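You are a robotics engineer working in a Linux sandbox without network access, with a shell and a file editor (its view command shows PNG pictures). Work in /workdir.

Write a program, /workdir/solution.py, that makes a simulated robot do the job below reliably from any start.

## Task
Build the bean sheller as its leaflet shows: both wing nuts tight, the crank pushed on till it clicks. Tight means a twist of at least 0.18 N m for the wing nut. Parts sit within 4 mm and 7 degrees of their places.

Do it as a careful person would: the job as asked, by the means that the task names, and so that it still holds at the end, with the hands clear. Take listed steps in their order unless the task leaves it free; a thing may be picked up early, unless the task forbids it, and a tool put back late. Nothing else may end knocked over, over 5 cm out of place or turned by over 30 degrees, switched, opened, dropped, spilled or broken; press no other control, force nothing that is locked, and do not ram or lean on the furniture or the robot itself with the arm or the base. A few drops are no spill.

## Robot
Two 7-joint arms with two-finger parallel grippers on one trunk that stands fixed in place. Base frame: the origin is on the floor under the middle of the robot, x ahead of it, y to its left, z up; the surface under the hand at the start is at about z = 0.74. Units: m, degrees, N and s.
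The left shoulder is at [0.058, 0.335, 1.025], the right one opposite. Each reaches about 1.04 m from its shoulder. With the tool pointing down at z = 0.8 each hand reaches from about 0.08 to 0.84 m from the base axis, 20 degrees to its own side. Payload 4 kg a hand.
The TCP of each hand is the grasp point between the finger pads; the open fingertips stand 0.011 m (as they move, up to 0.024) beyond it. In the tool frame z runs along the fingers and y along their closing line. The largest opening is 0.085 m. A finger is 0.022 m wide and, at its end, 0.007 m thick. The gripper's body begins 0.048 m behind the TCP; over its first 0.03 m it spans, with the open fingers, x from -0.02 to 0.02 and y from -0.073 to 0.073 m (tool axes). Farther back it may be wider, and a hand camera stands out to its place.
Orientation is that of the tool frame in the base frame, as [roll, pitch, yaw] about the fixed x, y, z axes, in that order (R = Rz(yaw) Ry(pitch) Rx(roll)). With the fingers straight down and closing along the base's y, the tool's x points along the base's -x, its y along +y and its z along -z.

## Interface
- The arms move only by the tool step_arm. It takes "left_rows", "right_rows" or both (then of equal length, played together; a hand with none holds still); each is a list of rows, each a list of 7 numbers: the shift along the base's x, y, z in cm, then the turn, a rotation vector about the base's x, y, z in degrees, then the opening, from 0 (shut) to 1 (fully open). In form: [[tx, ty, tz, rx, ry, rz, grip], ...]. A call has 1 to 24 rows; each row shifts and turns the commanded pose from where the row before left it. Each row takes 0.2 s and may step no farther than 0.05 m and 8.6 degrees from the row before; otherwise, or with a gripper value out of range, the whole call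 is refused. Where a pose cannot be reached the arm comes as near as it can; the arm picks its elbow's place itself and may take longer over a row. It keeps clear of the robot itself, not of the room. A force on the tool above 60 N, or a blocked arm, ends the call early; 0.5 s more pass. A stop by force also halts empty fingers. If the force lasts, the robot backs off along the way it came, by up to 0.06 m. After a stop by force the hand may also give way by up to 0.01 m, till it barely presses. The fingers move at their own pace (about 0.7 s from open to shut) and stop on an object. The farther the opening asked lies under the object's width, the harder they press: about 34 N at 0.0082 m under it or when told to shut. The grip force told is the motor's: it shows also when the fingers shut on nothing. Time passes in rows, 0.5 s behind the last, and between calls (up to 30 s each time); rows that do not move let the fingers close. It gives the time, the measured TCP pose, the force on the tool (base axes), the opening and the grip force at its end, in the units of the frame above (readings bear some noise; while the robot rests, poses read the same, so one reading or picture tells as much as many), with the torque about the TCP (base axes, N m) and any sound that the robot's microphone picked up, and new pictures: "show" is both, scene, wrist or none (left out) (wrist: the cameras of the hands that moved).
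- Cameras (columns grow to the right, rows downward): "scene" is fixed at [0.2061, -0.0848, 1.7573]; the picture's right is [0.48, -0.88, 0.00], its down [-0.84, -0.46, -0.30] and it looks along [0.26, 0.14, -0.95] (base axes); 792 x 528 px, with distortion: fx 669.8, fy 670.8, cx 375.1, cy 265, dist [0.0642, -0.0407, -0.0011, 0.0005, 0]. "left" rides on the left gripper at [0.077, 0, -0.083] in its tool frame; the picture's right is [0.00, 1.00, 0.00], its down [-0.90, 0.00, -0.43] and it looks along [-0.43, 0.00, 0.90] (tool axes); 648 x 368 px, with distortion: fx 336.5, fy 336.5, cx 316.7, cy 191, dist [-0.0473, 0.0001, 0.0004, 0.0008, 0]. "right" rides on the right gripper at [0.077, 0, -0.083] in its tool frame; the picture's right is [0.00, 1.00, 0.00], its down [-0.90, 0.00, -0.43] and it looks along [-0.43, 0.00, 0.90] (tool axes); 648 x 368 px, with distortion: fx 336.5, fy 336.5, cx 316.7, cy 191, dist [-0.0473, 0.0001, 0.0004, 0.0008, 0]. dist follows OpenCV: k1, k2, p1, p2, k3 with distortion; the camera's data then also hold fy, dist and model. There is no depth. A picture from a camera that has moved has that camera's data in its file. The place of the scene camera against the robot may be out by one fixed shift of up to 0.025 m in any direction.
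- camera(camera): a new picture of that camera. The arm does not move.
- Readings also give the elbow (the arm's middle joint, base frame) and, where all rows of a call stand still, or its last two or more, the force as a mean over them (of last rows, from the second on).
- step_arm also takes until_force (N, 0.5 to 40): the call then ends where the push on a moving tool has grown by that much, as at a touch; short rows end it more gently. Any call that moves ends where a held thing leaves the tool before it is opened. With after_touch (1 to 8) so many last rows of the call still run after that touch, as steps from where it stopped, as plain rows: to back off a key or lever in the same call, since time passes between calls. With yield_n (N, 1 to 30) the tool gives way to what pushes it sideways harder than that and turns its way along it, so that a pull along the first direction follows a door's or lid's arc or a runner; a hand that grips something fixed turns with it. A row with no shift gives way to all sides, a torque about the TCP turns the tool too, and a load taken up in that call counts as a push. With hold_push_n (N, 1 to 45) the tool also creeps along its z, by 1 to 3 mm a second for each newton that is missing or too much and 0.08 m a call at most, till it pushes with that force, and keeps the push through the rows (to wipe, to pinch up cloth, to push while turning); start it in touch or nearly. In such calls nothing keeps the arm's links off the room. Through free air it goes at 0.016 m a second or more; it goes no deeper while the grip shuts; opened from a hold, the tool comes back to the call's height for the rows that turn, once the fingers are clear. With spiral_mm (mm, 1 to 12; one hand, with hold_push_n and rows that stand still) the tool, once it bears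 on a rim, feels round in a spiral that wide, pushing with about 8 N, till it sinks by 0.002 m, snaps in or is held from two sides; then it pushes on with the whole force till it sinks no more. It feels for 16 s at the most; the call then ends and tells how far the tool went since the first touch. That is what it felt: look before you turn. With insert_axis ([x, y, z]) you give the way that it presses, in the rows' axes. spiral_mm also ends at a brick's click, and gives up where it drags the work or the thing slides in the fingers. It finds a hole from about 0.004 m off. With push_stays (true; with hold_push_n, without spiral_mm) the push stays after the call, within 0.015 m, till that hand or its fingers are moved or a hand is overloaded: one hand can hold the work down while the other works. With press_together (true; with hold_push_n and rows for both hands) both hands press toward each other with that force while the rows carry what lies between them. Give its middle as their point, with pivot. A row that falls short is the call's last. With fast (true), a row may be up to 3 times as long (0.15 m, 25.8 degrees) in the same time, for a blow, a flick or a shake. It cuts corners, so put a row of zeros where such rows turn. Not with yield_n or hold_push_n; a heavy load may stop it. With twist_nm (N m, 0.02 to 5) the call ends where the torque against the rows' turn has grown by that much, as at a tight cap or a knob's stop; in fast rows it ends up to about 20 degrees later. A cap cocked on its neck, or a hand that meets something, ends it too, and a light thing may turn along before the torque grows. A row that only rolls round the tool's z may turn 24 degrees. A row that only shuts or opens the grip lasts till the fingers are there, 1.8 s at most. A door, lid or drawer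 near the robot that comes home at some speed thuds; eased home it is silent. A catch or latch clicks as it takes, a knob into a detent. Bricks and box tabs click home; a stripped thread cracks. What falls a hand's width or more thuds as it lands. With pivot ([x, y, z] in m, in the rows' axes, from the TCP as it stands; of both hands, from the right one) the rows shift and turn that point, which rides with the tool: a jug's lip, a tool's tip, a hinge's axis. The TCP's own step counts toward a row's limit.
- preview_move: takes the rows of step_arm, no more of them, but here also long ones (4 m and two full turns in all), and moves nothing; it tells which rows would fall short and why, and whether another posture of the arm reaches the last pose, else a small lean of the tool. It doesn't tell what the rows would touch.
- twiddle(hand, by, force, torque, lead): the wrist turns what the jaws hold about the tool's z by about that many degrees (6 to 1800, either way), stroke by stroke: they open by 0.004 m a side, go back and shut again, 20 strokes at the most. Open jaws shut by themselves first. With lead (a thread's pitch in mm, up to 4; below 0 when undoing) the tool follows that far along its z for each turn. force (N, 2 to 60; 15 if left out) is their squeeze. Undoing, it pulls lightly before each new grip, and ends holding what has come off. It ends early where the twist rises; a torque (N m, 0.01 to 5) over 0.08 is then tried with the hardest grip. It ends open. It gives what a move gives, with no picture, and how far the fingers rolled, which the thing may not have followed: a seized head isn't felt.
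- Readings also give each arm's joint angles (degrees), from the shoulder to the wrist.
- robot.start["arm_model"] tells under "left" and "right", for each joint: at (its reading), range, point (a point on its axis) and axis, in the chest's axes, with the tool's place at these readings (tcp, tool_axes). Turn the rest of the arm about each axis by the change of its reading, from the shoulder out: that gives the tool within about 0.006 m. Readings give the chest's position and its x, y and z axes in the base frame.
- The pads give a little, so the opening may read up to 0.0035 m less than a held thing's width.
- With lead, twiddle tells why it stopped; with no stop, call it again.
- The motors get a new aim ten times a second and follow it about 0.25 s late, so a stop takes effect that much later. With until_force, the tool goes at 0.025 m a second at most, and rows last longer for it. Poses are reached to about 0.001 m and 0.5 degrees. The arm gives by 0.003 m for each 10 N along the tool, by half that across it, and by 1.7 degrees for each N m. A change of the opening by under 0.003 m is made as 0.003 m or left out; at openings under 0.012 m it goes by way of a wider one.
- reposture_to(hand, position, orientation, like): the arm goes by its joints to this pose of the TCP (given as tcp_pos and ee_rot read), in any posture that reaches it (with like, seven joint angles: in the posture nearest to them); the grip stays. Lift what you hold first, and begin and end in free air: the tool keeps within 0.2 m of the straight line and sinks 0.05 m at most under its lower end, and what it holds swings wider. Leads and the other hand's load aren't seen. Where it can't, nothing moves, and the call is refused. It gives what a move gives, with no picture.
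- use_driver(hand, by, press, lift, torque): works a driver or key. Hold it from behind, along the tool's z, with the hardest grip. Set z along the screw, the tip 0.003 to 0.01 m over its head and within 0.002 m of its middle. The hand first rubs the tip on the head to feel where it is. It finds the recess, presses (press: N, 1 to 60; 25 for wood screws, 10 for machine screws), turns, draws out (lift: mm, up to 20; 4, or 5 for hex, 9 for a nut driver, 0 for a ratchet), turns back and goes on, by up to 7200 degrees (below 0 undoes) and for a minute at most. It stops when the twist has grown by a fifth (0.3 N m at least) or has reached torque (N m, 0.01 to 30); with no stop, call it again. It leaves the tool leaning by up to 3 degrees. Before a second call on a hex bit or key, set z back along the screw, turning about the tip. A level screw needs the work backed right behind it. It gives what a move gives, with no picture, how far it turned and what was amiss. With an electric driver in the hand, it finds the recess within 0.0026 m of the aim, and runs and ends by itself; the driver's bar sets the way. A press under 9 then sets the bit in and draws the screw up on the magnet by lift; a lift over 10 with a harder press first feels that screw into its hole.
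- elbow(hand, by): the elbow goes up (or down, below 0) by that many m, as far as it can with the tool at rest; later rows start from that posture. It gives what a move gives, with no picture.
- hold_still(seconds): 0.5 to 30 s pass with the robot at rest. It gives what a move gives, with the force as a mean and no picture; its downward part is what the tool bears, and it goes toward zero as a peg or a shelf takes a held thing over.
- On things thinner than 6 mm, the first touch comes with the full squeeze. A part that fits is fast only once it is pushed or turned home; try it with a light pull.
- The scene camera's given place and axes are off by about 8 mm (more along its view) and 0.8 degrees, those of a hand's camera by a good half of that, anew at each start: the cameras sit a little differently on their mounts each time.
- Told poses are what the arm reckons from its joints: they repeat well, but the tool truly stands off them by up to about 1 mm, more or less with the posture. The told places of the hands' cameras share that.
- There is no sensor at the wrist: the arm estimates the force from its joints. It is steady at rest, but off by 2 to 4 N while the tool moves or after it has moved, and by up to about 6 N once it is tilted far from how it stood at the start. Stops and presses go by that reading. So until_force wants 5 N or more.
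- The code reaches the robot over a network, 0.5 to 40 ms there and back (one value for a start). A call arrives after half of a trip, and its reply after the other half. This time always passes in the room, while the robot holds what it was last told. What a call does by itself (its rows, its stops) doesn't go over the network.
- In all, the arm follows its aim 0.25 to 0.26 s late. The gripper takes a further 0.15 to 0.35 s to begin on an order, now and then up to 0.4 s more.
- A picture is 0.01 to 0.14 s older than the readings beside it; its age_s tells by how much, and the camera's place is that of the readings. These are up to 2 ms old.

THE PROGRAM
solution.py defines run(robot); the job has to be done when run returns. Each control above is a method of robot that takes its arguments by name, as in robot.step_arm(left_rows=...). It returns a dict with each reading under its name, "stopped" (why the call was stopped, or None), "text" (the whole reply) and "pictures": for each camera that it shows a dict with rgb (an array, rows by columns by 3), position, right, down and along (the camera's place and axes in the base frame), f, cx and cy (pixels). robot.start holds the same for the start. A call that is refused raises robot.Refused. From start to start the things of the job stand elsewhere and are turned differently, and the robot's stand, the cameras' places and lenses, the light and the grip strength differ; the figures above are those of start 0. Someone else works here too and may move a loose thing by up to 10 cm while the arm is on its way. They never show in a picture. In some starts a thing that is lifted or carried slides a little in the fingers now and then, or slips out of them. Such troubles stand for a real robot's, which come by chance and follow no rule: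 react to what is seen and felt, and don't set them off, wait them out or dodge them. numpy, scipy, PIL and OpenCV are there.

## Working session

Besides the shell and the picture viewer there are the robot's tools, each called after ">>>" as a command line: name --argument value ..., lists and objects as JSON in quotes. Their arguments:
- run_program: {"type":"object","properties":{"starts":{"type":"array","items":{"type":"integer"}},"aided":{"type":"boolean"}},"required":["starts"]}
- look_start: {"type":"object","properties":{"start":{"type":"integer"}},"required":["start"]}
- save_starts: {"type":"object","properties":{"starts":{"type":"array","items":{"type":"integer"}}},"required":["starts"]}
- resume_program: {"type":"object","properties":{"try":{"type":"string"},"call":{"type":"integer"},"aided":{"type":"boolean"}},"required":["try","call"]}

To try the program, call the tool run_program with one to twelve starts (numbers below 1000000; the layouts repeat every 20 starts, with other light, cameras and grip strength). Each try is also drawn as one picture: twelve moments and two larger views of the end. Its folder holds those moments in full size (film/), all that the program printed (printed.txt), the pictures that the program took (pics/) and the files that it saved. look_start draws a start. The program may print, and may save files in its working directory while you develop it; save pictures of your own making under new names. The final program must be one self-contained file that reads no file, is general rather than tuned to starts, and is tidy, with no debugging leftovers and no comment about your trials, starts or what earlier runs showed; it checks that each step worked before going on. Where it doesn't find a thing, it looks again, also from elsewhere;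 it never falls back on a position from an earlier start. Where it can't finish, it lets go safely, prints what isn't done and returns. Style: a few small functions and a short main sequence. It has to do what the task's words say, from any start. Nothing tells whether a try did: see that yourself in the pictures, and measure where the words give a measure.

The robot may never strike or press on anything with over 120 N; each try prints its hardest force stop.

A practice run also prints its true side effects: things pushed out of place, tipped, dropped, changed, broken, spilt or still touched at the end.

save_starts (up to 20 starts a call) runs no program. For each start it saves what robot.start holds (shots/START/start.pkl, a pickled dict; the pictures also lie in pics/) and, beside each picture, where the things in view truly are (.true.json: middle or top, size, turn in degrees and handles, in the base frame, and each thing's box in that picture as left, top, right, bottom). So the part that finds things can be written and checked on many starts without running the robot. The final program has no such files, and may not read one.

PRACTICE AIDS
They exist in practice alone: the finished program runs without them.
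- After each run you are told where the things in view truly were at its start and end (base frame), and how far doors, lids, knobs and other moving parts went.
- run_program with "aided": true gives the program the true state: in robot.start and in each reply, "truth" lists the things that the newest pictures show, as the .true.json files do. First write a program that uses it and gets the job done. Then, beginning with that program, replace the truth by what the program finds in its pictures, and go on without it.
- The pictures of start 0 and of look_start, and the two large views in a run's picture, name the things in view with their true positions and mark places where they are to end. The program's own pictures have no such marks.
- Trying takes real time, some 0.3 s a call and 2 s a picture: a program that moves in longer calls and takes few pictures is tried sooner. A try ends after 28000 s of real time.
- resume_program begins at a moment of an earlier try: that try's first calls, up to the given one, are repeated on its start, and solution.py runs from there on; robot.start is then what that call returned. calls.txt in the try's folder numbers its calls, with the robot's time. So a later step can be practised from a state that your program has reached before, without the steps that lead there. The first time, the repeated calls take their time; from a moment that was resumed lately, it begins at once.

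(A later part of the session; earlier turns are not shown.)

```bash
cd /workdir/dev; cat src/80_steps.py; cat off.py k8.py
```

```text
# ---------------------------------------------------------------- handling parts

IN_HAND = spread((1, 0.5, 0.8), (1, 3, 1))
ON_BASE = spread((1, 1, 0.7), 0.2)
SEATED = spread((0.7, 0.7, 0.1), (0.2, 0.2, 1))
SLIDES = grid(np.arange(-10, 10.5), [0], np.arange(-6, 20.5))
PITCH, TIGHT = 1, 0.42
HANGING = pose((0, -86.5, 87), turn(Y, -90))
TAPS = sorted(grid((0, 1, -1), (0, 1, -1, 2, -2), [0]), key=np.linalg.norm)
PLAY = grid(np.arange(-1.5, 2), np.arange(-1.5, 2), [0])


def look_at_load(bench, arm):
    """A view in which the hold on the load has been measured afresh."""
    view, shape, pinch = arm.look(), arm.load.kind.held, Z * 12
    tool, view.tool = view.tool, pose()
    swings = sorted(np.arange(-8, 9) * np.clip(90 / shape.radius, 1.5, 3), key=abs)
    trials = [pose(pinch, turn(Y, swing)) @ pose(-pinch) @ arm.hold for swing in swings]
    trials += [arm.hold @ pose(R=turn(Z, a)) for a in range(-24, 25, 6) if arm.load.kind is NUT]
    others = [(other, inv(tool) @ T) for other, T in bench.fixtures() if clearance(hand_at(tool, arm.width), [(other, T)], 25) < 25]
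    hold, seen = locate(shape, trials, SLIDES, [view], others, IN_HAND, apply(inv(arm.hold), pinch))
    note("in hand", show(pose(Z * -12) @ hold @ inv(arm.hold) @ pose(Z * 12)), seen, arm.width, wrong(arm.load, tool @ hold, tool))  # dev
    arm.hold, view.tool = hold, tool
    if seen < 0.12:
        raise Snag(f"the {arm.load.kind.name} does not sit in the fingers as it should")
    return view


def skimming(arm, tool, site):
    """The tool pose, at the height found by touch at which the shutting fingers just clear the table."""
    arm.step(shifted(tool, -Z * 7), 1, until_force=5)
    arm.relax()
    rise = 0.8 + (tip_reach(site.opening) - tip_reach(site.width)) * tool[2, 2]
    note("skim", arm.tool[2, 3] + rise - tool[2, 3], arm.force)  # dev
    return shifted(tool, Z * (arm.tool[2, 3] + rise - tool[2, 3]))


def take(bench, move):
    """Grips the part."""
    arm, part, site = move.arm, move.part, move.start
    grasp = inv(site.part) @ site.tool
    arm.grip(site.opening)
    arm.travel(backed(site.tool, HOVER), site.reach(arm)[1])
    T, seen = bench.check(part, site.part, [arm.look()])
    note("before grasp", show(pose(-site.part[:3, 3]) @ T @ inv(site.part) @ pose(site.part[:3, 3])), seen, wrong(part, T))  # dev
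    if seen < SEEN or apart(T @ grasp, site.tool)[0] > 5:
        raise Snag(f"the {part.kind.name} is not where it was")
    part.T, tool = T, T @ grasp
    arm.move(backed(tool, 35))
    if move.end and lying_nut(part.kind, T) and site.width > 30 and abs(site.tool[2, 1]) < 0.05:
        tool = shifted(site.tool, (tool - site.tool)[:3, 3] * (1, 1, 0))
        arm.move(shifted(tool, Z * 3), 3, until_force=7)
        tool = skimming(arm, tool, site)
    else:
        arm.move(tool, 3, until_force=7)
    arm.settle(tool)
    arm.grip(site.width - 9 if move.end else 0)
    note("gripped", arm.width, arm.read("grip_force"), arm.force, show(inv(tool) @ arm.tool))  # dev
    if not arm.pinching or (move.end and abs(arm.width - site.width + 0.5) > min(3.5, site.width / 2)):
        raise Snag(f"the {part.kind.name} is not between the fingers")
    arm.load, arm.hold = part, shifted(inv(tool) @ T, (inv(arm.tool) @ tool)[:3, 3] * (1, 0, 1))


def lift(arm, seat):
    """Frees the load: back along the way into the seat if it is on that way, else straight up."""
    if not seat.in_line(arm.carried):
        return arm.move(shifted(arm.tool, Z * 25), 5)
    length = seat.way[0] @ seat.out
    for by in (seat.out * max(0, length - seat.height(arm.carried)), seat.way[0] + seat.out * (20 - length)):
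        arm.move(shifted(arm.tool, by), 4, until_force=15)


def seat_as_seen(bench, arm, seat):
    """The correction that takes the seat's drawn place to where this arm finds it now."""
    view = look_at_load(bench, arm)
    load = [(arm.load.kind.shape, view.tool @ arm.hold)]
    fix, share = fit(BASE, pose(), [view], bench.things() + load, prior=ON_BASE, pivot=seat.T[:3, 3])
    note("base seen", show(inv(seat.T) @ fix @ seat.T), share)  # dev
    if seat.mate:
        mate = seat.mate.part
        T, share = fit(mate.kind.shape, fix @ mate.T, [view], [(BASE, fix), *bench.things(mate), *load], (4, 3, 3, 2, 2, 2), SEATED)
        note("mate seen", show(inv(mate.T) @ inv(fix) @ T), share)  # dev
        fix = T @ inv(mate.T)
    return fix


def approach(move):
    """Where the load has to pass on its way in, measured from where it is let go; it waits at the first of these."""
    way = move.seat.way - move.seat.out * move.seat.height(move.end.part)
    return [way[0] + move.seat.out * 20, *way[:-1], way[-1] + move.seat.out * 8, way[-1] + move.seat.out * 3]


def bring(arm, site, by):
    """Carries the load to where it waits, that far from its place at the site."""
    hover = shifted(site.part, by) @ inv(arm.hold)
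    joints = arm.reach([hover, site.part @ inv(arm.hold)])[1]
    arm.travel(hover, site.reach(arm)[1] if joints is None else joints)


def line_up(bench, move):
    """Takes the load on to the mouth of its seat and gives its goal there."""
    arm, goal = move.arm, seat_as_seen(bench, move.arm, move.seat) @ move.end.part
    for by in approach(move)[1:]:
        arm.move(shifted(goal, by) @ inv(arm.hold), 4, until_force=8)
    arm.settle(shifted(goal, by) @ inv(arm.hold))
    return goal


def hold_down(arm):
    """Presses on the top plate with the shut fingertips and keeps up the push."""
    tool = pose((0, 15, PLATE_TOP), turn(X, -15) @ turn(Z, -90) @ DOWN) @ pose(-Z * tip_reach(4))
    arm.grip(4)
    arm.travel(backed(tool, 30), arm.reach([backed(tool, 30), tool])[1], alone=False)
    arm.move(backed(tool, 7))
    arm.play([np.zeros(6)] * 10, hold_push_n=35, push_stays=True)
    if arm.force[2] < 20:
        raise Snag("the sheller is not held down")


def shortfall(arm, seat, goal):
    return (arm.carried[:3, 3] - goal[:3, 3]) @ seat.out


def sink(arm, seat, goal):
    """Eases the load toward its goal, and lightly onto its seat, till it is there or bears on something; tells how far it is short."""
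    beyond = 1.5 * (seat.height(goal) < 2) + 0.3 * (seat.push - 6)
    stopped = arm.carry(shifted(goal, -seat.out * beyond), 2, until_force=seat.push)
    note("sink", stopped and stopped[:60], show(inv(goal) @ arm.carried), arm.force)  # dev
    return shortfall(arm, seat, goal)


def feel_round(arm, seat, goal):
    """Lets the load find its way in from where it bears on a rim; gives the goal in line with that."""
    arm.look()  # dev
    arm.play([np.zeros(6)] * 2, hold_push_n=8, spiral_mm=4, insert_axis=(arm.chain.frame[:3, :3].T @ -seat.out).tolist())
    note("spiral", show(inv(goal) @ arm.carried), arm.force)  # dev
    return pose(arm.carried[:3, 3] - seat.out * shortfall(arm, seat, goal), goal[:3, :3])


def tap_round(arm, seat, goal):
    """Tries the load beside the rim that it bears on, without dragging it; gives the goal in line with the way in."""
    short = shortfall(arm, seat, goal)
    for by in TAPS:
        arm.carry(shifted(arm.carried, seat.out * 4), 2)
        arm.settle(shifted(goal, by + seat.out * (short + 4)) @ inv(arm.hold))
        arm.carry(shifted(goal, by + seat.out * (short - 4)), 2, until_force=seat.push)
        note("tap", by, show(inv(goal) @ arm.carried), arm.force)  # dev
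        if shortfall(arm, seat, goal) < short - 3:
            return shifted(goal, by)
    raise Snag(f"the {seat.kind.name} finds no way in")


def insert(arm, seat, goal):
    """Lowers the load to its goal; tells whether it got there."""
    for _ in range(3):
        if (short := sink(arm, seat, goal)) < 7 and len(seat.nudges):
            for nudge in seat.nudges:
                stopped = arm.carry(shifted(goal, nudge + seat.out * (max(0, shortfall(arm, seat, goal)) - 1.5)), 1, until_force=10)
                note("nudge", bool(stopped), show(inv(goal) @ arm.carried), arm.force)  # dev
            short = sink(arm, seat, shifted(goal, seat.nudges[-1]))
        if short < seat.slack:
            return True
        goal = (tap_round if seat.kind is GUARD else feel_round)(arm, seat, goal)
    return sink(arm, seat, goal) < seat.slack


def push_on(arm, seat, goal):
    """Pushes the crank along its shaft, harder step by step, until it clicks; then draws the roller back to its place."""
    for wanted in range(10, 56, 3):
        if arm.clicked:
            arm.relax()
            return arm.settle(shifted(arm.tool, seat.out * (seat.height(HANGING) - shortfall(arm, seat, goal))))
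        arm.shove(-seat.out * np.clip(0.5 * (wanted - arm.force @ seat.out), 0.5, 3))
        note("push", wanted, arm.clicked, show(inv(goal) @ arm.carried), arm.force, arm.other.force)  # dev
    raise Snag("the crank does not click")


def let_go(arm, opening):
    arm.relax()
    arm.load.T, arm.load = arm.carried, None
    arm.grip(opening)
    arm.move(backed(arm.tool, 25), 5)
    arm.move(backed(arm.tool, HOVER - 25))


def set_down(arm, site):
    part = arm.load
    bring(arm, site, Z * 35)
    stopped = arm.carry(shifted(site.part, -Z * 3), 2, until_force=5)
    note("set down", stopped and stopped[:60], show(inv(site.part) @ arm.carried), arm.force)  # dev
    let_go(arm, site.opening)
    part.T, part.studied = site.part, False


def press_home(arm, top):
    """Presses down on the point with the shut fingertips."""
    tool = pose(top + Z * tip_reach(4), upright(-arm.tool[:3, 2]) @ arm.tool[:3, :3])
    arm.grip(4)
    arm.move(backed(tool, 16))
    stopped = arm.step(backed(tool, -16), 2, until_force=16)
    note("pressed", bool(stopped), show(inv(tool) @ arm.tool), arm.force)  # dev
    arm.move(backed(tool, 45))
    arm.grip(WIDEST)


def put_in(bench, move):
    """Takes the load into its seat and lets go of it."""
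    arm, seat = move.arm, move.seat
    bring(arm, move.end, approach(move)[0])
    if seat.kind is CRANK:
        hold_down(arm.other)
    arm.clicked = False
    if not insert(arm, seat, goal := line_up(bench, move)):
        lift(arm, seat)
        if not insert(arm, seat, goal := line_up(bench, move)):
            raise Snag(f"the {seat.kind.name} does not go in")
    if seat.kind is CRANK:
        push_on(arm, seat, goal)
    note("let go", show(inv(goal) @ arm.carried), arm.force)  # dev
    let_go(arm, move.end.opening)
    if seat.kind is BUFFER:
        press_home(arm, goal[:3, 3] + Z * (seat.T[2, 3] + BUFFER.shape.high[2] - goal[2, 3]))


def upsets(seat, T):
    """T, and the poses near it in which a part may have come to rest at its seat."""
    kind, centre = seat.kind, apply(T, seat.kind.shape.centre)
    if kind is NUT:
        return [shifted(T, Z * z) @ pose(R=turn(Z, a)) for z in (0, -3, -6, 3, 6) for a in sorted(range(-90, 90, 10), key=abs)]
    if kind is CRANK:
        return [T @ pose(R=turn(Y, a)) for a in sorted(range(-90, 91, 4), key=abs)]
    tilts = [pose(centre + Z * 2.6, turn(X, s * 3)) @ pose(-centre) @ T for s in BOTH if kind.shape.radius > 50]
    return [shifted(T, Z * z) for z in range(0, kind.fall + 12, 2)] + tilts


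def inspect(bench, arm, part, seat, yaws):
    """The pose in which views from these sides show the part at its seat, or None."""
    shape, others, centre = part.kind.shape, bench.fixtures(part), part.centre
    side, views = np.sign(round(centre[1] / 30) or arm.side), [arm.look()]
    for yaw in yaws:
        with suppress(Snag):
            views.append(arm.look_at(centre, 130 + 1.5 * shape.radius, -yaw * side, -20))
    for view in views:
        view.tool = inv(fit(BASE, pose(), [view], [*others[1:], (shape, part.T)], prior=ON_BASE, pivot=centre)[0]) @ view.tool
    T, seen = locate(shape, upsets(seat, part.T), PLAY, views, others, spread((0.8, 0.8, 2), 2), shape.centre, 0.003)
    note("seated", show(pose(-centre) @ T @ inv(part.T) @ pose(centre)), seen, np.max(apply(T - part.T, shape.corners) @ seat.out), wrong(part, T))  # dev
    return T if seen > 0.22 else None


def confirm(bench, arm, part, seat, expected):
    """Finds out whether a part that has left the hand sits in its seat; if not, it counts as loose wherever it is seen."""
    part.seat = seat.part = None
    for yaws in ((60,), (25, 95)):
        part.T = expected
        if (T := inspect(bench, arm, part, seat, yaws)) is not None:
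            if np.max(apply(T - expected, part.kind.shape.corners) @ seat.out) > seat.slack + part.kind.fall:
                part.T, part.studied = T, True
            else:
                part.seat, seat.part = seat, part
                part.T = pose(np.r_[expected[:2, 3], T[2, 3]], upright(T[:3, 2]) @ T[:3, :3]) if part.kind is NUT else expected
            return
        bench.parts.remove(part)
        bench.look_around(part.centre)
        if part.kind not in bench.missing():
            return
        bench.parts.append(part)
    bench.parts.remove(part)


def best_posture(bench, tools):
    """Of these tool poses, the one that an arm can come down on best: that arm, the pose and the joint angles above it."""
    options = [(arm, tool, *arm.reach([backed(tool, 30), tool])) for arm in bench.arms for tool in tools]
    arm, tool, cost, joints = min(options, key=lambda o: o[2] + (0 if o[3] is None else np.abs(o[3][6]) / 30))
    if joints is None:
        raise Snag("neither arm can reach the place")
    return arm, tool, joints


def comes_tight(arm):
    """Whether the twist on the nut rises and holds up as it is turned on by small steps."""
    twists = []
    while len(twists) < 5 or (len(twists) < 16 and np.mean(twists[-4:]) > TIGHT / 3):
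        arm.roll(3, 3)
        twists.append(arm.twist)
        note("twist", arm.twist, arm.width)  # dev
        if len(twists) > 1 and min(twists[-2:]) > TIGHT:
            return True
    return False


def screw_down(arm, nut, halfway):
    """Turns the nut down its stud by half turns of the wings until it is tight; halfway is the tool's pose in the middle of each."""
    tool = halfway @ pose(R=turn(Z, -90))
    arm.roll(-90, 22.5)
    for _ in range(24):
        arm.move(tool, 5, until_force=8)
        arm.settle(tool)
        arm.grip(0)
        note("wings", arm.width, arm.force, tool[2, 3] - tip_reach(3))  # dev
        if not 2 < arm.width < 7:
            raise Snag("the wings are not between the fingers")
        turned = 0
        while turned < 175 and arm.roll(180 - turned, 10, PITCH / 2 * (1 - turned / 180), twist_nm=TIGHT):
            tight, turned = comes_tight(arm), apart(tool, arm.tool)[1]
            note("stopped", tight, turned, show(arm.tool), wrong(nut, nut.T))  # dev
            if tight:
                nut.T = pose(np.r_[nut.T[:2, 3], PLATE_TOP], arm.tool[:3, :3] @ DOWN)
                return
        arm.grip(46)
        arm.roll(-180, 22.5)
        tool = backed(tool, -PITCH / 2 * (tool[2, 3] - tip_reach(3) > PLATE_TOP + 11.2))
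    raise Snag("the wing nut does not come tight")


def tighten(bench, seat):
    """Screws the nut tight and looks at it; tells whether it is down on the plate."""
    nut, tight = seat.part, False
    arm, halfway, joints = best_posture(bench, [nut.T @ pose(Z * (11.2 + tip_reach(3)), turn(Z, 90 * s) @ DOWN) for s in BOTH])
    arm.grip(46)
    arm.travel(backed(halfway, 30), joints)
    with suppress(Snag):
        screw_down(arm, nut, halfway)
        tight = True
    arm.grip(46)
    arm.move(backed(arm.tool, HOVER))
    confirm(bench, arm, nut, seat, nut.T)
    return tight and seat.part and nut.T[2, 3] < PLATE_TOP + 3


def put_aside(bench, arm):
    """Sets the load down on a free spot, however it is held."""
    kind = arm.load.kind
    goals = [(cost, T @ A) for cost, T in spot_goals(bench, arm.load, kind.rests) for A in kind.alike]
    goals += [(cost + 3, T) for cost, T in spot_goals(bench, arm.load, [arm.carried[2, :3]])]
    options = sites(kind, goals, inv(arm.hold), arm.width, bench.solids(), LIFT, 0.5)
    if not (best := best_site(arm, options, np.inf)):
        raise Snag(f"there is no room to put the {kind.name} down")
    set_down(arm, best[1])


def free_hand(bench, move, seat):
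    """Leaves the hand empty and clear after a snag; tells whether the part has been set down in good order."""
    arm = move.arm
    arm.look()  # dev
    arm.snags.append((move.end if arm.load and move.end else move.start).tool)
    with suppress(Snag):
        arm.relax()
        if arm.load and arm.pinching:
            lift(arm, seat)
            put_aside(bench, arm)
            return True
    with suppress(Snag):
        if arm.load and arm.pinching:
            arm.step(shifted(arm.tool, Z * (TABLE - arm.tool[2, 3])), 5, until_force=6)
    if arm.load:
        arm.load.T, arm.load = arm.carried, None
    arm.grip(max(arm.opening, min(move.start.opening, arm.width + 16)))
    arm.step(backed(arm.tool, 25), 5)
    return False


def attempt(bench, seat):
    """Makes one move toward filling the seat, and brings what is known up to date whatever comes of it."""
    move = next_move(bench, seat, bench.candidates(seat.kind))
    arm, part = move.arm, move.part
    note("move", seat.kind.name, arm.name, round(move.cost, 1), show(move.start.tool), move.end and show(move.end.tool), bool(move.seat), part.kind.name, move.start.width)  # dev
    try:
        take(bench, move)
        lift(arm, seat)
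        if not move.end:
            part.moved = True
            return put_aside(bench, arm)
        look_at_load(bench, arm)
        if not move.seat:
            return set_down(arm, move.end)
        put_in(bench, move)
    except Snag as snag:
        note("SNAG", snag)  # dev
        part.studied, held = False, arm.load
        if free_hand(bench, move, seat):
            return
        if not (move.seat and seat.in_line(part.T)):
            bench.parts = [other for other in bench.parts if other is not held]
            return bench.look_around(part.centre)
    confirm(bench, arm, part, seat, HANGING if seat.kind is CRANK else shifted(move.end.part, -Z * seat.height(move.end.part)))


def fill(bench, seat):
    """Fits a part into the seat for good."""
    for arm in bench.arms:
        arm.snags = []
    for _ in range(10):
        if not seat.part:
            attempt(bench, seat)
        if seat.part and (seat.kind is not NUT or tighten(bench, seat)):
            return
    raise Snag(f"the {seat.kind.name} could not be fitted")


def stand_clear(bench):
    for arm in bench.arms:
        with suppress(Snag):
            arm.park()
            arm.grip(WIDEST)


def run(robot):
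    bench, todo = Bench(robot), seats()
    try:
        bench.survey()
        while todo:
            fill(bench, todo[0])
            todo.pop(0)
        print("The bean sheller is built: both wing nuts are tight and the crank has clicked on.")
    except (Snag, robot.Refused) as snag:
        print(f"Stopped, because {snag}. Not done: {', '.join(seat.kind.name for seat in todo)}.")
    stand_clear(bench)
"offline bench from a saved state"
from dry import *
def bench_at(f):
    st=pickle.load(open(f if f[0]=='/' else '/workdir/runs/'+f,'rb'));n=int(f.split('start')[1].split('/')[0])%20
    R=Fake(n);b=Bench(R);b.reading=R.r;S=seats();K={k.name:k for k in KIT};b.leaflet=st['leaf']
    for name,T,i in st['parts']:
        p=Part(K[name],T);b.parts.append(p)
        if i: p.seat=S[i-1];S[i-1].part=p
    for a,(fr,m,o,l,h) in zip(b.arms,st['arms']): a.chain.frame,a.mount=fr,m
    for a in b.arms: a.park()
    return b,S
def tell(m):
    tl=lambda T:int(round(np.degrees(np.arccos(np.clip(-T[2,2],-1,1)))))
    H=inv(m.start.part)@m.start.tool
    return f"{m.arm.name[0]} cost {m.cost:4.1f} room ({m.start.room[0]:.1f} {m.end.room[0]:.1f}) w {m.start.width} open {m.start.opening} {m.end.opening} lean {tl(m.start.tool)} {tl(m.end.tool)} tip {backed(H,-tip_reach(m.start.width))[:3,3].round()} end part {show(m.end.part)} tool z {m.end.tool[:3,2].round(2)} x {m.end.tool[:3,0].round(2)} seat {bool(m.seat)}"
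import dry,sys
from dry import *
old=Arm.route
def route(self,target,joints,beside=()):
    r=old(self,target,joints,beside)
    if r is None:
        solids=[*self.bench.solids(),*beside];A=self.exits(self.tool,self.joints,solids);B=self.exits(target,joints,solids)
        print('NO WAY',self.name,'load',self.load and self.load.kind.name,'from',show(self.tool),self.joints.round(),[a[0] for a in A],'to',show(target),joints.round(),[b[0] for b in B],flush=True)
        for T,q,L in ((self.tool,self.joints,A),(target,joints,B)):
            if not L:
                for h in (0,25,50,80):
                    for way in (Z,-T[:3,2]):
                        P=shifted(T,way*h);q1=self.chain.follow(q,P);print('  ',h,way.round(1),'slack',self.chain.slack(q1).round(1),q1.round(),'gap',clearance(self.body(P),solids,14))
        if A and B:
            for q in np.linspace(A[-1][2],B[-1][2],12):
                T,pts,_=self.chain.forward(q);print('  ',T[:3,3].round(),clearance(self.body(T),solids,13),self.link_room(pts[3:4],T)[0].round())
    return r
Arm.route=route
tag,only=sys.argv[1:3];dry.ONLY[:]=[only]
print(one([r[-2:] for r in RUNS].index(tag)))
```

```bash
cd /workdir/dev; cat dry.py; cat harness.py e11.py build.py; cat n5.py; cat k7.py
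```

```text
from tools import *
import sys
src('10','20','30','35','40','50','60','70',g=globals())
def note(*a): pass
def show(T): return np.r_[T[:3,3],np.degrees(rotvec(T[:3,:3]))].round(1)
class Fake:
    class Refused(Exception): pass
    def __init__(s,n):
        s.start=pickle.load(open(f'/workdir/shots/{n}/start.pkl','rb'));s.r=dict(s.start);s.c={};s.q={};s.t=0
        for a in ('left','right'):
            s.c[a]=Chain(s.start['arm_model'][a],s.start['chest position']);s.c[a].frame=pose();s.q[a]=np.array(s.start[a+'_joint angles']);s.up(a)
    def up(s,a):
        T=s.c[a].forward(s.q[a])[0];s.r=dict(s.r)
        s.r.update({a+'_tcp_pos':T[:3,3]/1000,a+'_ee_rot':Rotation.from_matrix(T[:3,:3]).as_euler('xyz',degrees=True),a+'_joint angles':s.q[a],'stopped':None,'text':''});return s.r
    def step_arm(s,**k):
        a='left' if 'left_rows' in k else 'right';rows=np.array(k[a+'_rows']);T=s.c[a].forward(s.q[a])[0]
        for r in rows:
            T=twisted(T,np.r_[r[:3]*10,np.radians(r[3:6])]);s.q[a]=s.c[a].follow(s.q[a],T,1)
            if s.c[a].slack(s.q[a])<0: print('   LIMIT',a,s.q[a])
        s.t+=0.2*len(rows)+.5
        s.r[a+'_gripper_width']=max(rows[-1,6]*0.085,getattr(s,'w',0)/1000);return s.up(a)
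    def reposture_to(s,hand,position,like,orientation):
        q=s.c[hand].follow(np.array(like),pose(np.array(position)*1000,Rotation.from_euler('xyz',orientation,degrees=True).as_matrix()))
        s.t+=np.abs(q-s.q[hand]).max()/20+.5;s.q[hand]=q;return s.up(hand)
ONLY=[x for x in os.environ.get("ONLY","").split(",") if x]
RUNS=sorted(glob.glob('/workdir/runs/00[789]_*'))
def one(i):
    run=RUNS[i];n=int(run.split('start')[1])%20;out=[];t00=time.time()
    R=Fake(n);b=Bench(R);b.reading=R.r
    cal=pickle.load(open('cal.pkl','rb'))
    for a in b.arms: a.chain.frame=inv(cal[run,a.name][0])
    b.leaflet=pickle.load(open('leaf.pkl','rb'))[run];K={k.name:k for k in KIT}
    b.parts=[Part(K[f[0]],levelled(K[f[0]],f[1])) for f in pickle.load(open(f'found_{run[-7:]}.pkl','rb'))]
    for a in b.arms: a.park()
    tl=lambda T:int(round(np.degrees(np.arccos(np.clip(-T[2,2],-1,1)))))
    for seat in seats():
        if ONLY and seat.kind.name not in ONLY:
            p=b.loose(seat.kind)[0];p.T,p.seat=seat.T,seat;continue
        for k in range(7):
            t0=time.time()
            try: m=next_move(b,seat,b.loose(seat.kind))
            except Snag as e:
                out.append(f'  FAIL {e}');p=b.loose(seat.kind)[0];p.T,p.seat=seat.T,seat;break
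            a=m.arm;err=''
            if not m.end:
                try:
                    a.grip(m.start.opening);a.travel(backed(m.start.tool,HOVER),m.start.reach(a)[1]);a.move(m.start.tool)
                    R.w=m.start.width;a.grip(0);a.load,a.hold=m.part,inv(m.start.tool)@m.start.part;a.move(shifted(a.tool,Z*25));m.part.moved=True
                    kind=m.part.kind;goals=[(c,T@A) for c,T in spot_goals(b,a.load,kind.rests) for A in kind.alike]+[(c+3,T) for c,T in spot_goals(b,a.load,[a.carried[2,:3]])]
                    e=best_site(a,sites(kind,goals,inv(a.hold),a.width,b.solids(),LIFT,.5),np.inf)[1];top=shifted(e.tool,Z*35);a.travel(top,a.reach([top,e.tool])[1]);a.move(e.tool);m.part.T=e.part
                except (Snag,TypeError) as x: err='SNAG '+str(x)
                a.load=None;R.w=0;a.grip(m.start.opening);a.move(backed(a.tool,HOVER));H=inv(m.start.part)@m.start.tool
                out.append(f"  ROUGH {m.part.kind.name} {a.name[0]} cost {m.cost:.1f} room {m.start.room} w {m.start.width:.1f} lean {tl(m.start.tool)} z {m.start.tool[:3,2].round(2)} tip {backed(H,-tip_reach(m.start.width))[:3,3].round()} to {m.part.centre.round()} up {m.part.T[2,:3].round(1)} {time.time()-t0:.1f}s {err}");continue
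            try:
                a.grip(m.start.opening);a.travel(backed(m.start.tool,HOVER),m.start.reach(a)[1]);a.move(m.start.tool)
                R.w=m.start.width;a.grip(0);a.load,a.hold=m.part,inv(m.start.tool)@m.start.part;a.move(shifted(a.tool,Z*25))
                G=seat.T@inv(seat.T)@m.end.tool
                top=shifted(m.end.tool,(seat.way[0]+seat.out*20-Z*seat.height(m.end.part)) if m.seat else Z*30)
                j=a.reach([top,m.end.tool])[1];a.travel(top,m.end.reach(a)[1] if j is None else j);a.move(m.end.tool)
            except Snag as e: err='SNAG '+str(e)
            a.load=None;R.w=0;m.part.T,m.part.seat=m.end.part,m.seat
            if m.seat: m.part.T=shifted(m.end.part,-Z*(seat.height(m.end.part)+6.5*(seat.kind is NUT)))
            a.grip(m.end.opening)
            if not err: a.move(backed(a.tool,HOVER))
            H=inv(m.start.part)@m.start.tool
            out.append(f"  {seat.kind.name:14s}{a.name[0]} cost {m.cost:4.1f} ({m.start.room[0]:.1f} {m.end.room[0]:.1f}) w {m.start.width} open {m.start.opening} {m.end.opening} lean {tl(m.start.tool)} {tl(m.end.tool)} tip {backed(H,-tip_reach(m.start.width))[:3,3].round()} "+(f"fall {seat.height(m.end.part):.0f}" if m.seat else f"spot {m.end.part[:2,3].round()}")+f" {time.time()-t0:.1f}s {err}")
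            if m.seat: break
            if k==6: out.append('  FAIL loop');m.part.T,m.part.seat=seat.T,seat
    return '\n'.join([f'{run[-7:]} sim {R.t:.0f} cpu {time.time()-t00:.0f}']+out)
if __name__=='__main__':
    from multiprocessing import Pool
    cv2.setNumThreads(1)
    with Pool(2) as p:
        for t in p.imap(one,[int(a) for a in sys.argv[1:]]): print(t,flush=True)


# ================= dev harness
import pickle, time, json, os, sys, glob, traceback
np.set_printoptions(precision=2,suppress=True,linewidth=200)
SPY=None
def show(T): return np.r_[T[:3,3],np.degrees(rotvec(T[:3,:3]))].round(2)
def note(*a):
    with open('log.txt','a') as f:
        print(f'[{SPY.n} {SPY.t:.0f}s]',*[round(float(x),2) if isinstance(x,(float,np.floating)) else x for x in a],file=f)
def wrong(part,T,tool=None):
    L=SPY.truth
    if isinstance(L,dict): L=L.get('things') or [t for l in L.values() for t in l]
    L=[t for t in L or [] if part.kind.name in t['name']]
    if not L: return ''
    o=inv(SPY.bench.arms[0].chain.frame)[:3,3];o=np.array([round((o[0]-3)/50)*50+3,round((o[1]-40)/50)*50+40,766])
    c=apply(T,part.kind.shape.centre);t=min(L,key=lambda t:np.linalg.norm(np.array(t['centre'])*1000-o-c));e=np.array(t['centre'])*1000-o-c
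    return f"TRUE {(e if tool is None else e@tool[:3,:3]).round(1)} tilt {t.get('tilt')} vs {np.degrees(np.arccos(min(1,abs(T[2,2])))):.0f}"
class Spy:
    def __init__(s,robot):
        global SPY
        s._r=robot;s.n=0;s.start=robot.start;s.Refused=robot.Refused;s.t=robot.start['time_s'];s.bench=None;s.truth=None;SPY=s
    def __getattr__(s,k):
        f=getattr(s._r,k)
        def g(**kw):
            s.n+=1
            r=f(**kw);s.t=r.get('time_s',s.t)
            if k=='camera': s.truth=r.get('truth')
            h=kw.get('hand') or kw.get('camera') or ('left' if 'left_rows' in kw else 'right')
            ls=[l for l in r['text'].split('\n') if not l.startswith(('left_','right_','time_s','chest','truth'))]
            with open('texts.txt','a') as o: print(s.n,k,h,{a:b for a,b in kw.items() if 'rows' not in a and a not in('hand','camera','like','position','orientation','insert_axis')},'|',' / '.join(ls)[:500],*[r.get(f'{h}_{x}') for x in('tcp_pos','ft_force','wrist_torque','gripper_width','grip_force')],file=o)
            if k=='camera' and s.bench:
                a=next(a for a in s.bench.arms if a.name==kw['camera'])
                with open('shots.pkl','ab') as o: pickle.dump(dict(n=s.n,arm=a.name,tool=a.tool,mount=a.mount.copy(),width=a.width,load=a.load and a.load.kind.name,hold=a.hold,parts=[(p.kind.name,p.T) for p in s.bench.parts if p is not a.load]),o)
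            return r
        return g
def save(b,S,tag):
    st=dict(t=SPY.t,n=SPY.n,tag=tag,pos=[b.reading['left_tcp_pos'],b.reading['right_tcp_pos']],leaf=b.leaflet,
        arms=[(a.chain.frame,a.mount,a.opening,a.load and b.parts.index(a.load),a.hold) for a in b.arms],
        parts=[(p.kind.name,p.T,p.seat and S.index(p.seat)+1) for p in b.parts],model={k:SPY.start[k] for k in ('arm_model','chest position')})
    pickle.dump(st,open(f'state_{SPY.n:04d}.pkl','wb'));note('== saved',tag)
def restore(robot,S):
    for f in sorted(glob.glob('/workdir/runs/*/state_*.pkl'))[::-1]:
        st=pickle.load(open(f,'rb'))
        if abs(st['t']-robot.start['time_s'])<1 and np.allclose(st['pos'],[robot.start['left_tcp_pos'],robot.start['right_tcp_pos']],atol=1e-3): break
    else: raise Exception('no state')
    robot.start=dict(robot.start,**st['model']);robot.n=st['n'];b=Bench(robot);K={k.name:k for k in KIT};b.leaflet=st['leaf']
    for name,T,i in st['parts']:
        p=Part(K[name],T);b.parts.append(p)
        if i: p.seat=S[i-1];S[i-1].part=p
    for a,(fr,m,o,l,h) in zip(b.arms,st['arms']):
        a.chain.frame,a.mount,a.opening,a.hold=fr,m,o,h;a.load=None if l is None else b.parts[l]
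    note('restored',f);return b
def begin(robot):
    robot=Spy(robot);S=seats()
    if robot.t>0: b=robot.bench=restore(robot,S)
    else:
        b=robot.bench=Bench(robot);b.survey();b.arms[0].grip(b.arms[0].opening);save(b,S,'survey')
    return b,S
def run(robot):
    b,S=begin(robot)
    try:
        for i,seat in enumerate(S):
            if seat.part and not (seat.kind is NUT and seat.part.T[2,3]>129): continue
            fill(b,seat);b.arms[0].grip(b.arms[0].opening);save(b,S,f'{i} {seat.kind.name}')
        print('DONE')
    except Snag as e: print('snag',e);note('FATAL',e)
    stand_clear(b)
    print('cpu',time.process_time(),'sim',SPY.t,'calls',SPY.n)
import sys,glob,re
t=''.join(open(f).read() for f in sorted(glob.glob('/workdir/dev/src/*.py')))
if sys.argv[1]=='final': t=''.join(l for l in t.splitlines(True) if not l.rstrip().endswith('# dev'))
else: t+=open('/workdir/dev/harness.py').read()+open(f'/workdir/dev/{sys.argv[1]}').read()
compile(t,'s','exec');open('/workdir/solution.py','w').write(t);print(len(t.splitlines()),'lines')
from dry import *
def mk(i):
    run=RUNS[i];n=int(run.split('start')[1])%20
    R=Fake(n);b=Bench(R);b.reading=R.r
    cal=pickle.load(open('cal.pkl','rb'))
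    for a in b.arms: a.chain.frame=inv(cal[run,a.name][0])
    b.leaflet=pickle.load(open('leaf.pkl','rb'))[run];K={k.name:k for k in KIT}
    b.parts=[Part(K[f[0]],levelled(K[f[0]],f[1])) for f in pickle.load(open(f'found_{run[-7:]}.pkl','rb'))]
    for a in b.arms: a.park()
    return b,R
def upto(b,k):
    S=seats()
    for s in S[:k]:
        p=b.loose(s.kind)[0];p.T,p.seat,s.part=s.T,s,p
    return S
if __name__=='__main__':
  for i,run in enumerate(RUNS):
    b,R=mk(i);upto(b,15)
    for p in b.loose(NUT):
        ax=p.T[:3,2];near=min((clearance([(NUT.shape,p.T)],[(q.kind.shape,q.T)],60),q.kind.name) for q in b.parts if q is not p)
        print(run[-2:],p.centre.round(0),'origin',(-b.arms[1].chain.frame[:2,3]).round(),'axis yaw %4.0f el %3.0f'%(np.degrees(np.arctan2(ax[1],ax[0])),np.degrees(np.arcsin(ax[2]))),'wing el %3.0f'%np.degrees(np.arcsin(p.T[2,0])),'floor %.1f'%apply(p.T,NUT.shape.corners)[:,2].min(),'rim',mat_depth(p.centre).round(),'stand %.0f'%clearance([(NUT.shape,p.T)],[(STANDS,pose()),(BASE,pose())],60),'%.0f'%near[0],near[1])
from n5 import *
def case(tag,k):
    i=[r[-2:] for r in RUNS].index(tag);b,R=mk(i);S=seats();kind=S[k].kind
    for s in S[:k]:
        if s.kind is not kind: p=b.loose(s.kind)[0];p.T,p.seat,s.part=s.T,s,p
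    return b,S,kind
if __name__=='__main__':
  for tag,k in (('21',16),('31',16),('34',16)):
    b,S,kind=case(tag,k)
    p=min(b.loose(kind),key=lambda p:p.centre[1]);solids=b.solids(p)
    print(tag,p.centre.round(1),p.T[:3,:3].round(2).tolist(),apply(p.T,kind.shape.corners)[:,2].min())
    rows=[]
    for cost,w,g in holds(kind,p.T):
        for st in sites(kind,[(cost,p.T@A) for A in kind.alike],g,w,solids,LIFT,.5):
            shut=clearance(hand_at(st.tool,w),solids,4);op=clearance(hand_at(st.tool,w+5),solids,4);own=clearance(hand_at(st.tool,w+5),[(kind.shape,p.T)],4)
            rows.append((st.cost,w,shut,op,own,st.room[0]))
    rows=np.array(rows);print(rows[np.argsort(-rows[:,2:5].min(1))][:8].round(1))
```

```bash
cd /workdir/runs/025_start52; ls | head -40; grep -n "feed chute" log.txt | head -20; sed -n '/move feed chute/,$p' log.txt | cut -c1-260 | head -70
```

```text
calls.txt
film
film.png
log.txt
pics
printed.txt
shots.pkl
solution.py
state_0039.pkl
state_0080.pkl
state_0113.pkl
state_0157.pkl
state_0192.pkl
state_0234.pkl
state_0293.pkl
state_0329.pkl
state_0369.pkl
state_0413.pkl
state_0448.pkl
state_0493.pkl
state_0534.pkl
state_0576.pkl
texts.txt
6:[38 171s] found feed chute [143.28 360.14 -26.18  -0.19  -0.09 -27.33] 0.33
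215:[580 1344s] studied feed chute 1329.29 0.41 1330.42 0.41 [ 0.46 -0.1   0.65] TRUE [-0.4  0.5 -0.6] tilt 0 vs 0
216:[580 1344s] move feed chute left 0.8 [ 143.55  360.3    42.1  -174.87   41.47   -0.13] [-51.9    0.    67.97 180.     0.     0.  ] True feed chute 56
219:[591 1365s] SNAG the feed chute has left the fingers
220:[603 1399s] found feed chute [135.48 343.22 -19.62 -66.91  15.73 -24.28] 0.42
221:[607 1428s] studied feed chute 1052.78 0.41 1054.17 0.41 [ 0.2  -0.17  0.27] TRUE [-0.9  1.4 -0.1] tilt 68 vs 68
222:[607 1428s] move feed chute left 0.6 [ 152.68  369.13   26.37   90.   -155.88   -0.  ] None False feed chute 58.57
226:[629 1513s] studied feed chute 1084.81 0.42 1086.95 0.42 [ 0.28 -0.35  0.1 ] TRUE [ 0.   0.8 -0.3] tilt 68 vs 68
227:[629 1513s] move feed chute right 2.0 [-193.74  -55.81   15.1   127.28 -127.28   -0.  ] None False wing nut 36.43
234:[654 1603s] FATAL there is no way to take the feed chute
[580 1344s] move feed chute left 0.8 [ 143.55  360.3    42.1  -174.87   41.47   -0.13] [-51.9    0.    67.97 180.     0.     0.  ] True feed chute 56
[583 1353s] before grasp [-0.42  0.09 -1.02 -0.11  0.22  0.24] 0.41 TRUE [-0.2  0.3  0.4] tilt 0 vs 0
[590 1363s] gripped 56.0 33.5 [-0.6 -0.5  1.5] [-0.27 -0.57  0.31 -0.28 -0.08 -0.12]
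[591 1365s] SNAG the feed chute has left the fingers
[603 1399s] found feed chute [135.48 343.22 -19.62 -66.91  15.73 -24.28] 0.42
[607 1428s] studied feed chute 1052.78 0.41 1054.17 0.41 [ 0.2  -0.17  0.27] TRUE [-0.9  1.4 -0.1] tilt 68 vs 68
[607 1428s] move feed chute left 0.6 [ 152.68  369.13   26.37   90.   -155.88   -0.  ] None False feed chute 58.57
[610 1460s] before grasp [-0.19 -0.24 -0.01 -0.04 -0.1  -0.07] 0.48 TRUE [-0.7  1.6 -0.1] tilt 68 vs 68
[617 1470s] gripped 58.8 33.5 [-0.1 -0.3  2. ] [-0.14  0.47 -0.11  0.09  0.29 -0.14]
[622 1485s] set down stopped in row 21 (left hand): the force on the tool changed [ 0.2   0.28  0.16  0.16 -0.42 -0.04] [ 1.1 -0.   2.7]
[629 1513s] studied feed chute 1084.81 0.42 1086.95 0.42 [ 0.28 -0.35  0.1 ] TRUE [ 0.   0.8 -0.3] tilt 68 vs 68
[629 1513s] move feed chute right 2.0 [-193.74  -55.81   15.1   127.28 -127.28   -0.  ] None False wing nut 36.43
[633 1560s] before grasp [ 2.35 -0.75 -0.04  0.03  0.04 -2.96] 0.34 
[640 1569s] gripped 23.6 34.0 [ 3.3 -0.   2.5] [-0.42 -0.14 -1.78  0.03  0.19  0.29]
[642 1572s] SNAG the wing nut has left the fingers
[654 1603s] gone wing nut
[654 1603s] found wing nut [-221.51  -80.07   -8.5   106.42 -106.75  -36.  ] 0.32
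[654 1603s] found wing nut [-100.84 -303.03   -6.6    91.41  -11.06  -36.71] 0.17
[654 1603s] FATAL there is no way to take the feed chute
```

```bash
cd /workdir/runs; grep -n "SNAG\|FATAL" 02[45]_*/log.txt | cut -c1-200; echo; grep -c "" 025_*/texts.txt; grep -h "left the tool" 02[45]_*/texts.txt | cut -c1-330 | head -30
```

```text
024_start0/log.txt:187:[495 1113s] SNAG the red buffer is not between the fingers
024_start22/log.txt:185:[483 1132s] SNAG no clear way for the right hand
024_start22/log.txt:187:[489 1147s] SNAG no clear way for the right hand
024_start22/log.txt:189:[495 1161s] SNAG no clear way for the right hand
024_start22/log.txt:191:[501 1174s] SNAG no clear way for the right hand
024_start22/log.txt:193:[507 1190s] SNAG no clear way for the right hand
024_start22/log.txt:195:[513 1208s] SNAG no clear way for the right hand
024_start22/log.txt:197:[519 1221s] SNAG no clear way for the right hand
024_start22/log.txt:199:[525 1238s] SNAG no clear way for the right hand
024_start22/log.txt:201:[531 1254s] SNAG no clear way for the right hand
024_start22/log.txt:203:[537 1271s] SNAG no clear way for the right hand
024_start22/log.txt:204:[542 1279s] FATAL the red buffer could not be fitted
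024_start23/log.txt:114:[292 789s] SNAG the white bearing is not between the fingers
024_start27/log.txt:164:[434 1019s] SNAG stopped (right hand): the held thing left the tool; the commanded pose is now the measured one
024_start27/log.txt:353:[1119 2386s] SNAG stopped (left hand): the held thing left the tool; the commanded pose is now the measured one
024_start27/log.txt:356:[1134 2478s] FATAL there is no way to take the gear guard
024_start28/log.txt:184:[484 1208s] SNAG stopped (right hand): the held thing left the tool; the commanded pose is now the measured one
025_start41/log.txt:288:[883 1930s] SNAG the wing nut has left the fingers
025_start45/log.txt:248:[686 1536s] SNAG it found no way there; nothing moved
025_start49/log.txt:99:[249 667s] SNAG the white bearing is not where it was
025_start49/log.txt:259:[724 1796s] SNAG the wing nut is not between the fingers
025_start49/log.txt:307:[951 2306s] SNAG the wing nut is not between the fingers
025_start49/log.txt:312:[984 2421s] SNAG there is no room to put the wing nut down
025_start49/log.txt:369:[1262 3031s] SNAG the crank has left the fingers
025_start51/log.txt:298:[929 2058s] SNAG the wing nut is not between the fingers
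025_start52/log.txt:219:[591 1365s] SNAG the feed chute has left the fingers
025_start52/log.txt:230:[642 1572s] SNAG the wing nut has left the fingers
025_start52/log.txt:234:[654 1603s] FATAL there is no way to take the feed chute

025_start41/texts.txt:1255
025_start45/texts.txt:1202
025_start49/texts.txt:1326
025_start51/texts.txt:1306
025_start52/texts.txt:657
025_start53/texts.txt:1168
478 step_arm right {} | right joints allow a turn about the tool's z of: [340.0, -50.0] / stopped in row 3 (right hand): the held thing left the tool; the commanded pose is now the measured one [0.5038, 0.1028, 0.9426] [1.3, -0.6, -0.7] [-0.06, 0.36, 0.05] 0.0032 0.1
1143 step_arm left {} | left joints allow a turn about the tool's z of: [340.0, -100.0] / stopped in row 2 (left hand): the held thing left the tool; the commanded pose is now the measured one [0.504, 0.0573, 0.9257] [-1.5, 0.7, 0.3] [0.14, -0.3, -0.11] 0.004 0.3
476 step_arm right {} | right joints allow a turn about the tool's z of: [130.0, -220.0] / stopped in row 3 (right hand): the held thing left the tool; the commanded pose is now the measured one [0.5521, 0.151, 0.9427] [0.4, -0.9, -0.2] [0.02, 0.07, 0.13] 0.0042 0.1
508 step_arm right {} | right joints allow a turn about the tool's z of: [350.0, -40.0] / stopped in row 3 (right hand): the held thing left the tool; the commanded pose is now the measured one [0.5517, 0.0037, 0.9429] [0.3, 0.0, 0.5] [0.09, 0.15, -0.02] 0.0042 0.0
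1202 step_arm left {} | left joints allow a turn about the tool's z of: [330.0, -70.0] / stopped in row 2 (left hand): the held thing left the tool; the commanded pose is now the measured one [0.5536, -0.0439, 0.9184] [0.8, -0.6, -1.4] [0.01, 0.19, 0.01] 0.003 0.0
434 reposture_to right {} | stopped (right hand): the held thing left the tool; the commanded pose is now the measured one [0.6224, -0.3434, 0.8246] [-2.7, 2.2, -1.2] [-0.11, -0.37, 0.0] 0.0145 0.1
1119 reposture_to left {} | stopped (left hand): the held thing left the tool; the commanded pose is now the measured one [0.5884, 0.1637, 0.9062] [2.2, -1.0, 0.6] [0.1, 0.49, -0.06] 0.0353 0.0
484 reposture_to right {} | stopped (right hand): the held thing left the tool; the commanded pose is now the measured one [0.6305, -0.4169, 0.8548] [-0.4, 0.2, -0.9] [0.28, 0.01, 0.08] 0.0072 0.0
619 step_arm right {} | right joints allow a turn about the tool's z of: [210.0, -250.0] / stopped in row 2 (right hand): the held thing left the tool; the commanded pose is now the measured one [0.5025, -0.1737, 0.9414] [-0.1, 0.8, -1.6] [-0.04, 0.09, 0.21] 0.004 0.2
1221 step_arm left {} | left joints allow a turn about the tool's z of: [340.0, -70.0] / stopped in row 2 (left hand): the held thing left the tool; the commanded pose is now the measured one [0.502, -0.0935, 0.9199] [-1.1, -3.6, 0.2] [0.45, -0.18, -0.24] 0.004 0.1
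1157 step_arm left {} | left joints allow a turn about the tool's z of: [330.0, -100.0] / stopped in row 2 (left hand): the held thing left the tool; the commanded pose is now the measured one [0.5524, 0.1058, 0.9228] [0.1, 1.8, -1.6] [-0.31, -0.08, -0.19] 0.004 0.0
1249 step_arm left {} | left joints allow a turn about the tool's z of: [340.0, -70.0] / stopped in row 2 (left hand): the held thing left the tool; the commanded pose is now the measured one [0.5032, -0.0935, 0.9198] [1.6, -0.8, -0.7] [0.0, 0.35, -0.16] 0.004 0.5
1197 step_arm left {} | left joints allow a turn about the tool's z of: [340.0, -90.0] / stopped in row 2 (left hand): the held thing left the tool; the commanded pose is now the measured one [0.5022, 0.0056, 0.923] [0.2, 0.3, -1.3] [0.03, 0.08, -0.07] 0.004 1.0
1262 step_arm right {} | right joints allow a turn about the tool's z of: [210.0, -270.0] / stopped in row 5 (right hand): the held thing left the tool; the commanded pose is now the measured one [0.4078, -0.1145, 0.8081] [-0.5, 0.3, -1.6] [0.05, -0.03, 0.0] 0.0 29.3
1318 step_arm left {} | left joints allow a turn about the tool's z of: [330.0, -100.0] / stopped in row 2 (left hand): the held thing left the tool; the commanded pose is now the measured one [0.5521, 0.1056, 0.9224] [-1.0, 1.0, -0.9] [-0.06, -0.04, 0.06] 0.004 0.0
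1299 step_arm left {} | left joints allow a turn about the tool's z of: [330.0, -80.0] / head pan, tilt: [-1.5, 54.3] / stopped in row 2 (left hand): the held thing left the tool; the commanded pose is now the measured one [0.5533, 0.0065, 0.9213] [1.9, 2.1, 1.0] [-0.18, 0.36, -0.23] 0.0041 0.0
591 step_arm left {} | left joints allow a turn about the tool's z of: [170.0, -250.0] / stopped in row 6 (left hand): the held thing left the tool; the commanded pose is now the measured one [0.6463, 0.4507, 0.8306] [0.5, -0.1, -0.3] [0.05, -0.02, -0.05] 0.0452 0.0
642 step_arm right {} | right joints allow a turn about the tool's z of: [70.0, -360.0] / stopped in row 3 (right hand): the held thing left the tool; the commanded pose is now the measured one [0.3113, 0.0333, 0.8573] [2.1, 0.3, 1.0] [-0.3, 0.2, 0.04] 0.0 24.1
1158 step_arm left {} | left joints allow a turn about the tool's z of: [330.0, -90.0] / stopped in row 2 (left hand): the held thing left the tool; the commanded pose is now the measured one [0.5542, 0.0567, 0.9246] [-0.2, 1.6, 0.9] [-0.21, 0.05, 0.1] 0.004 0.1
```

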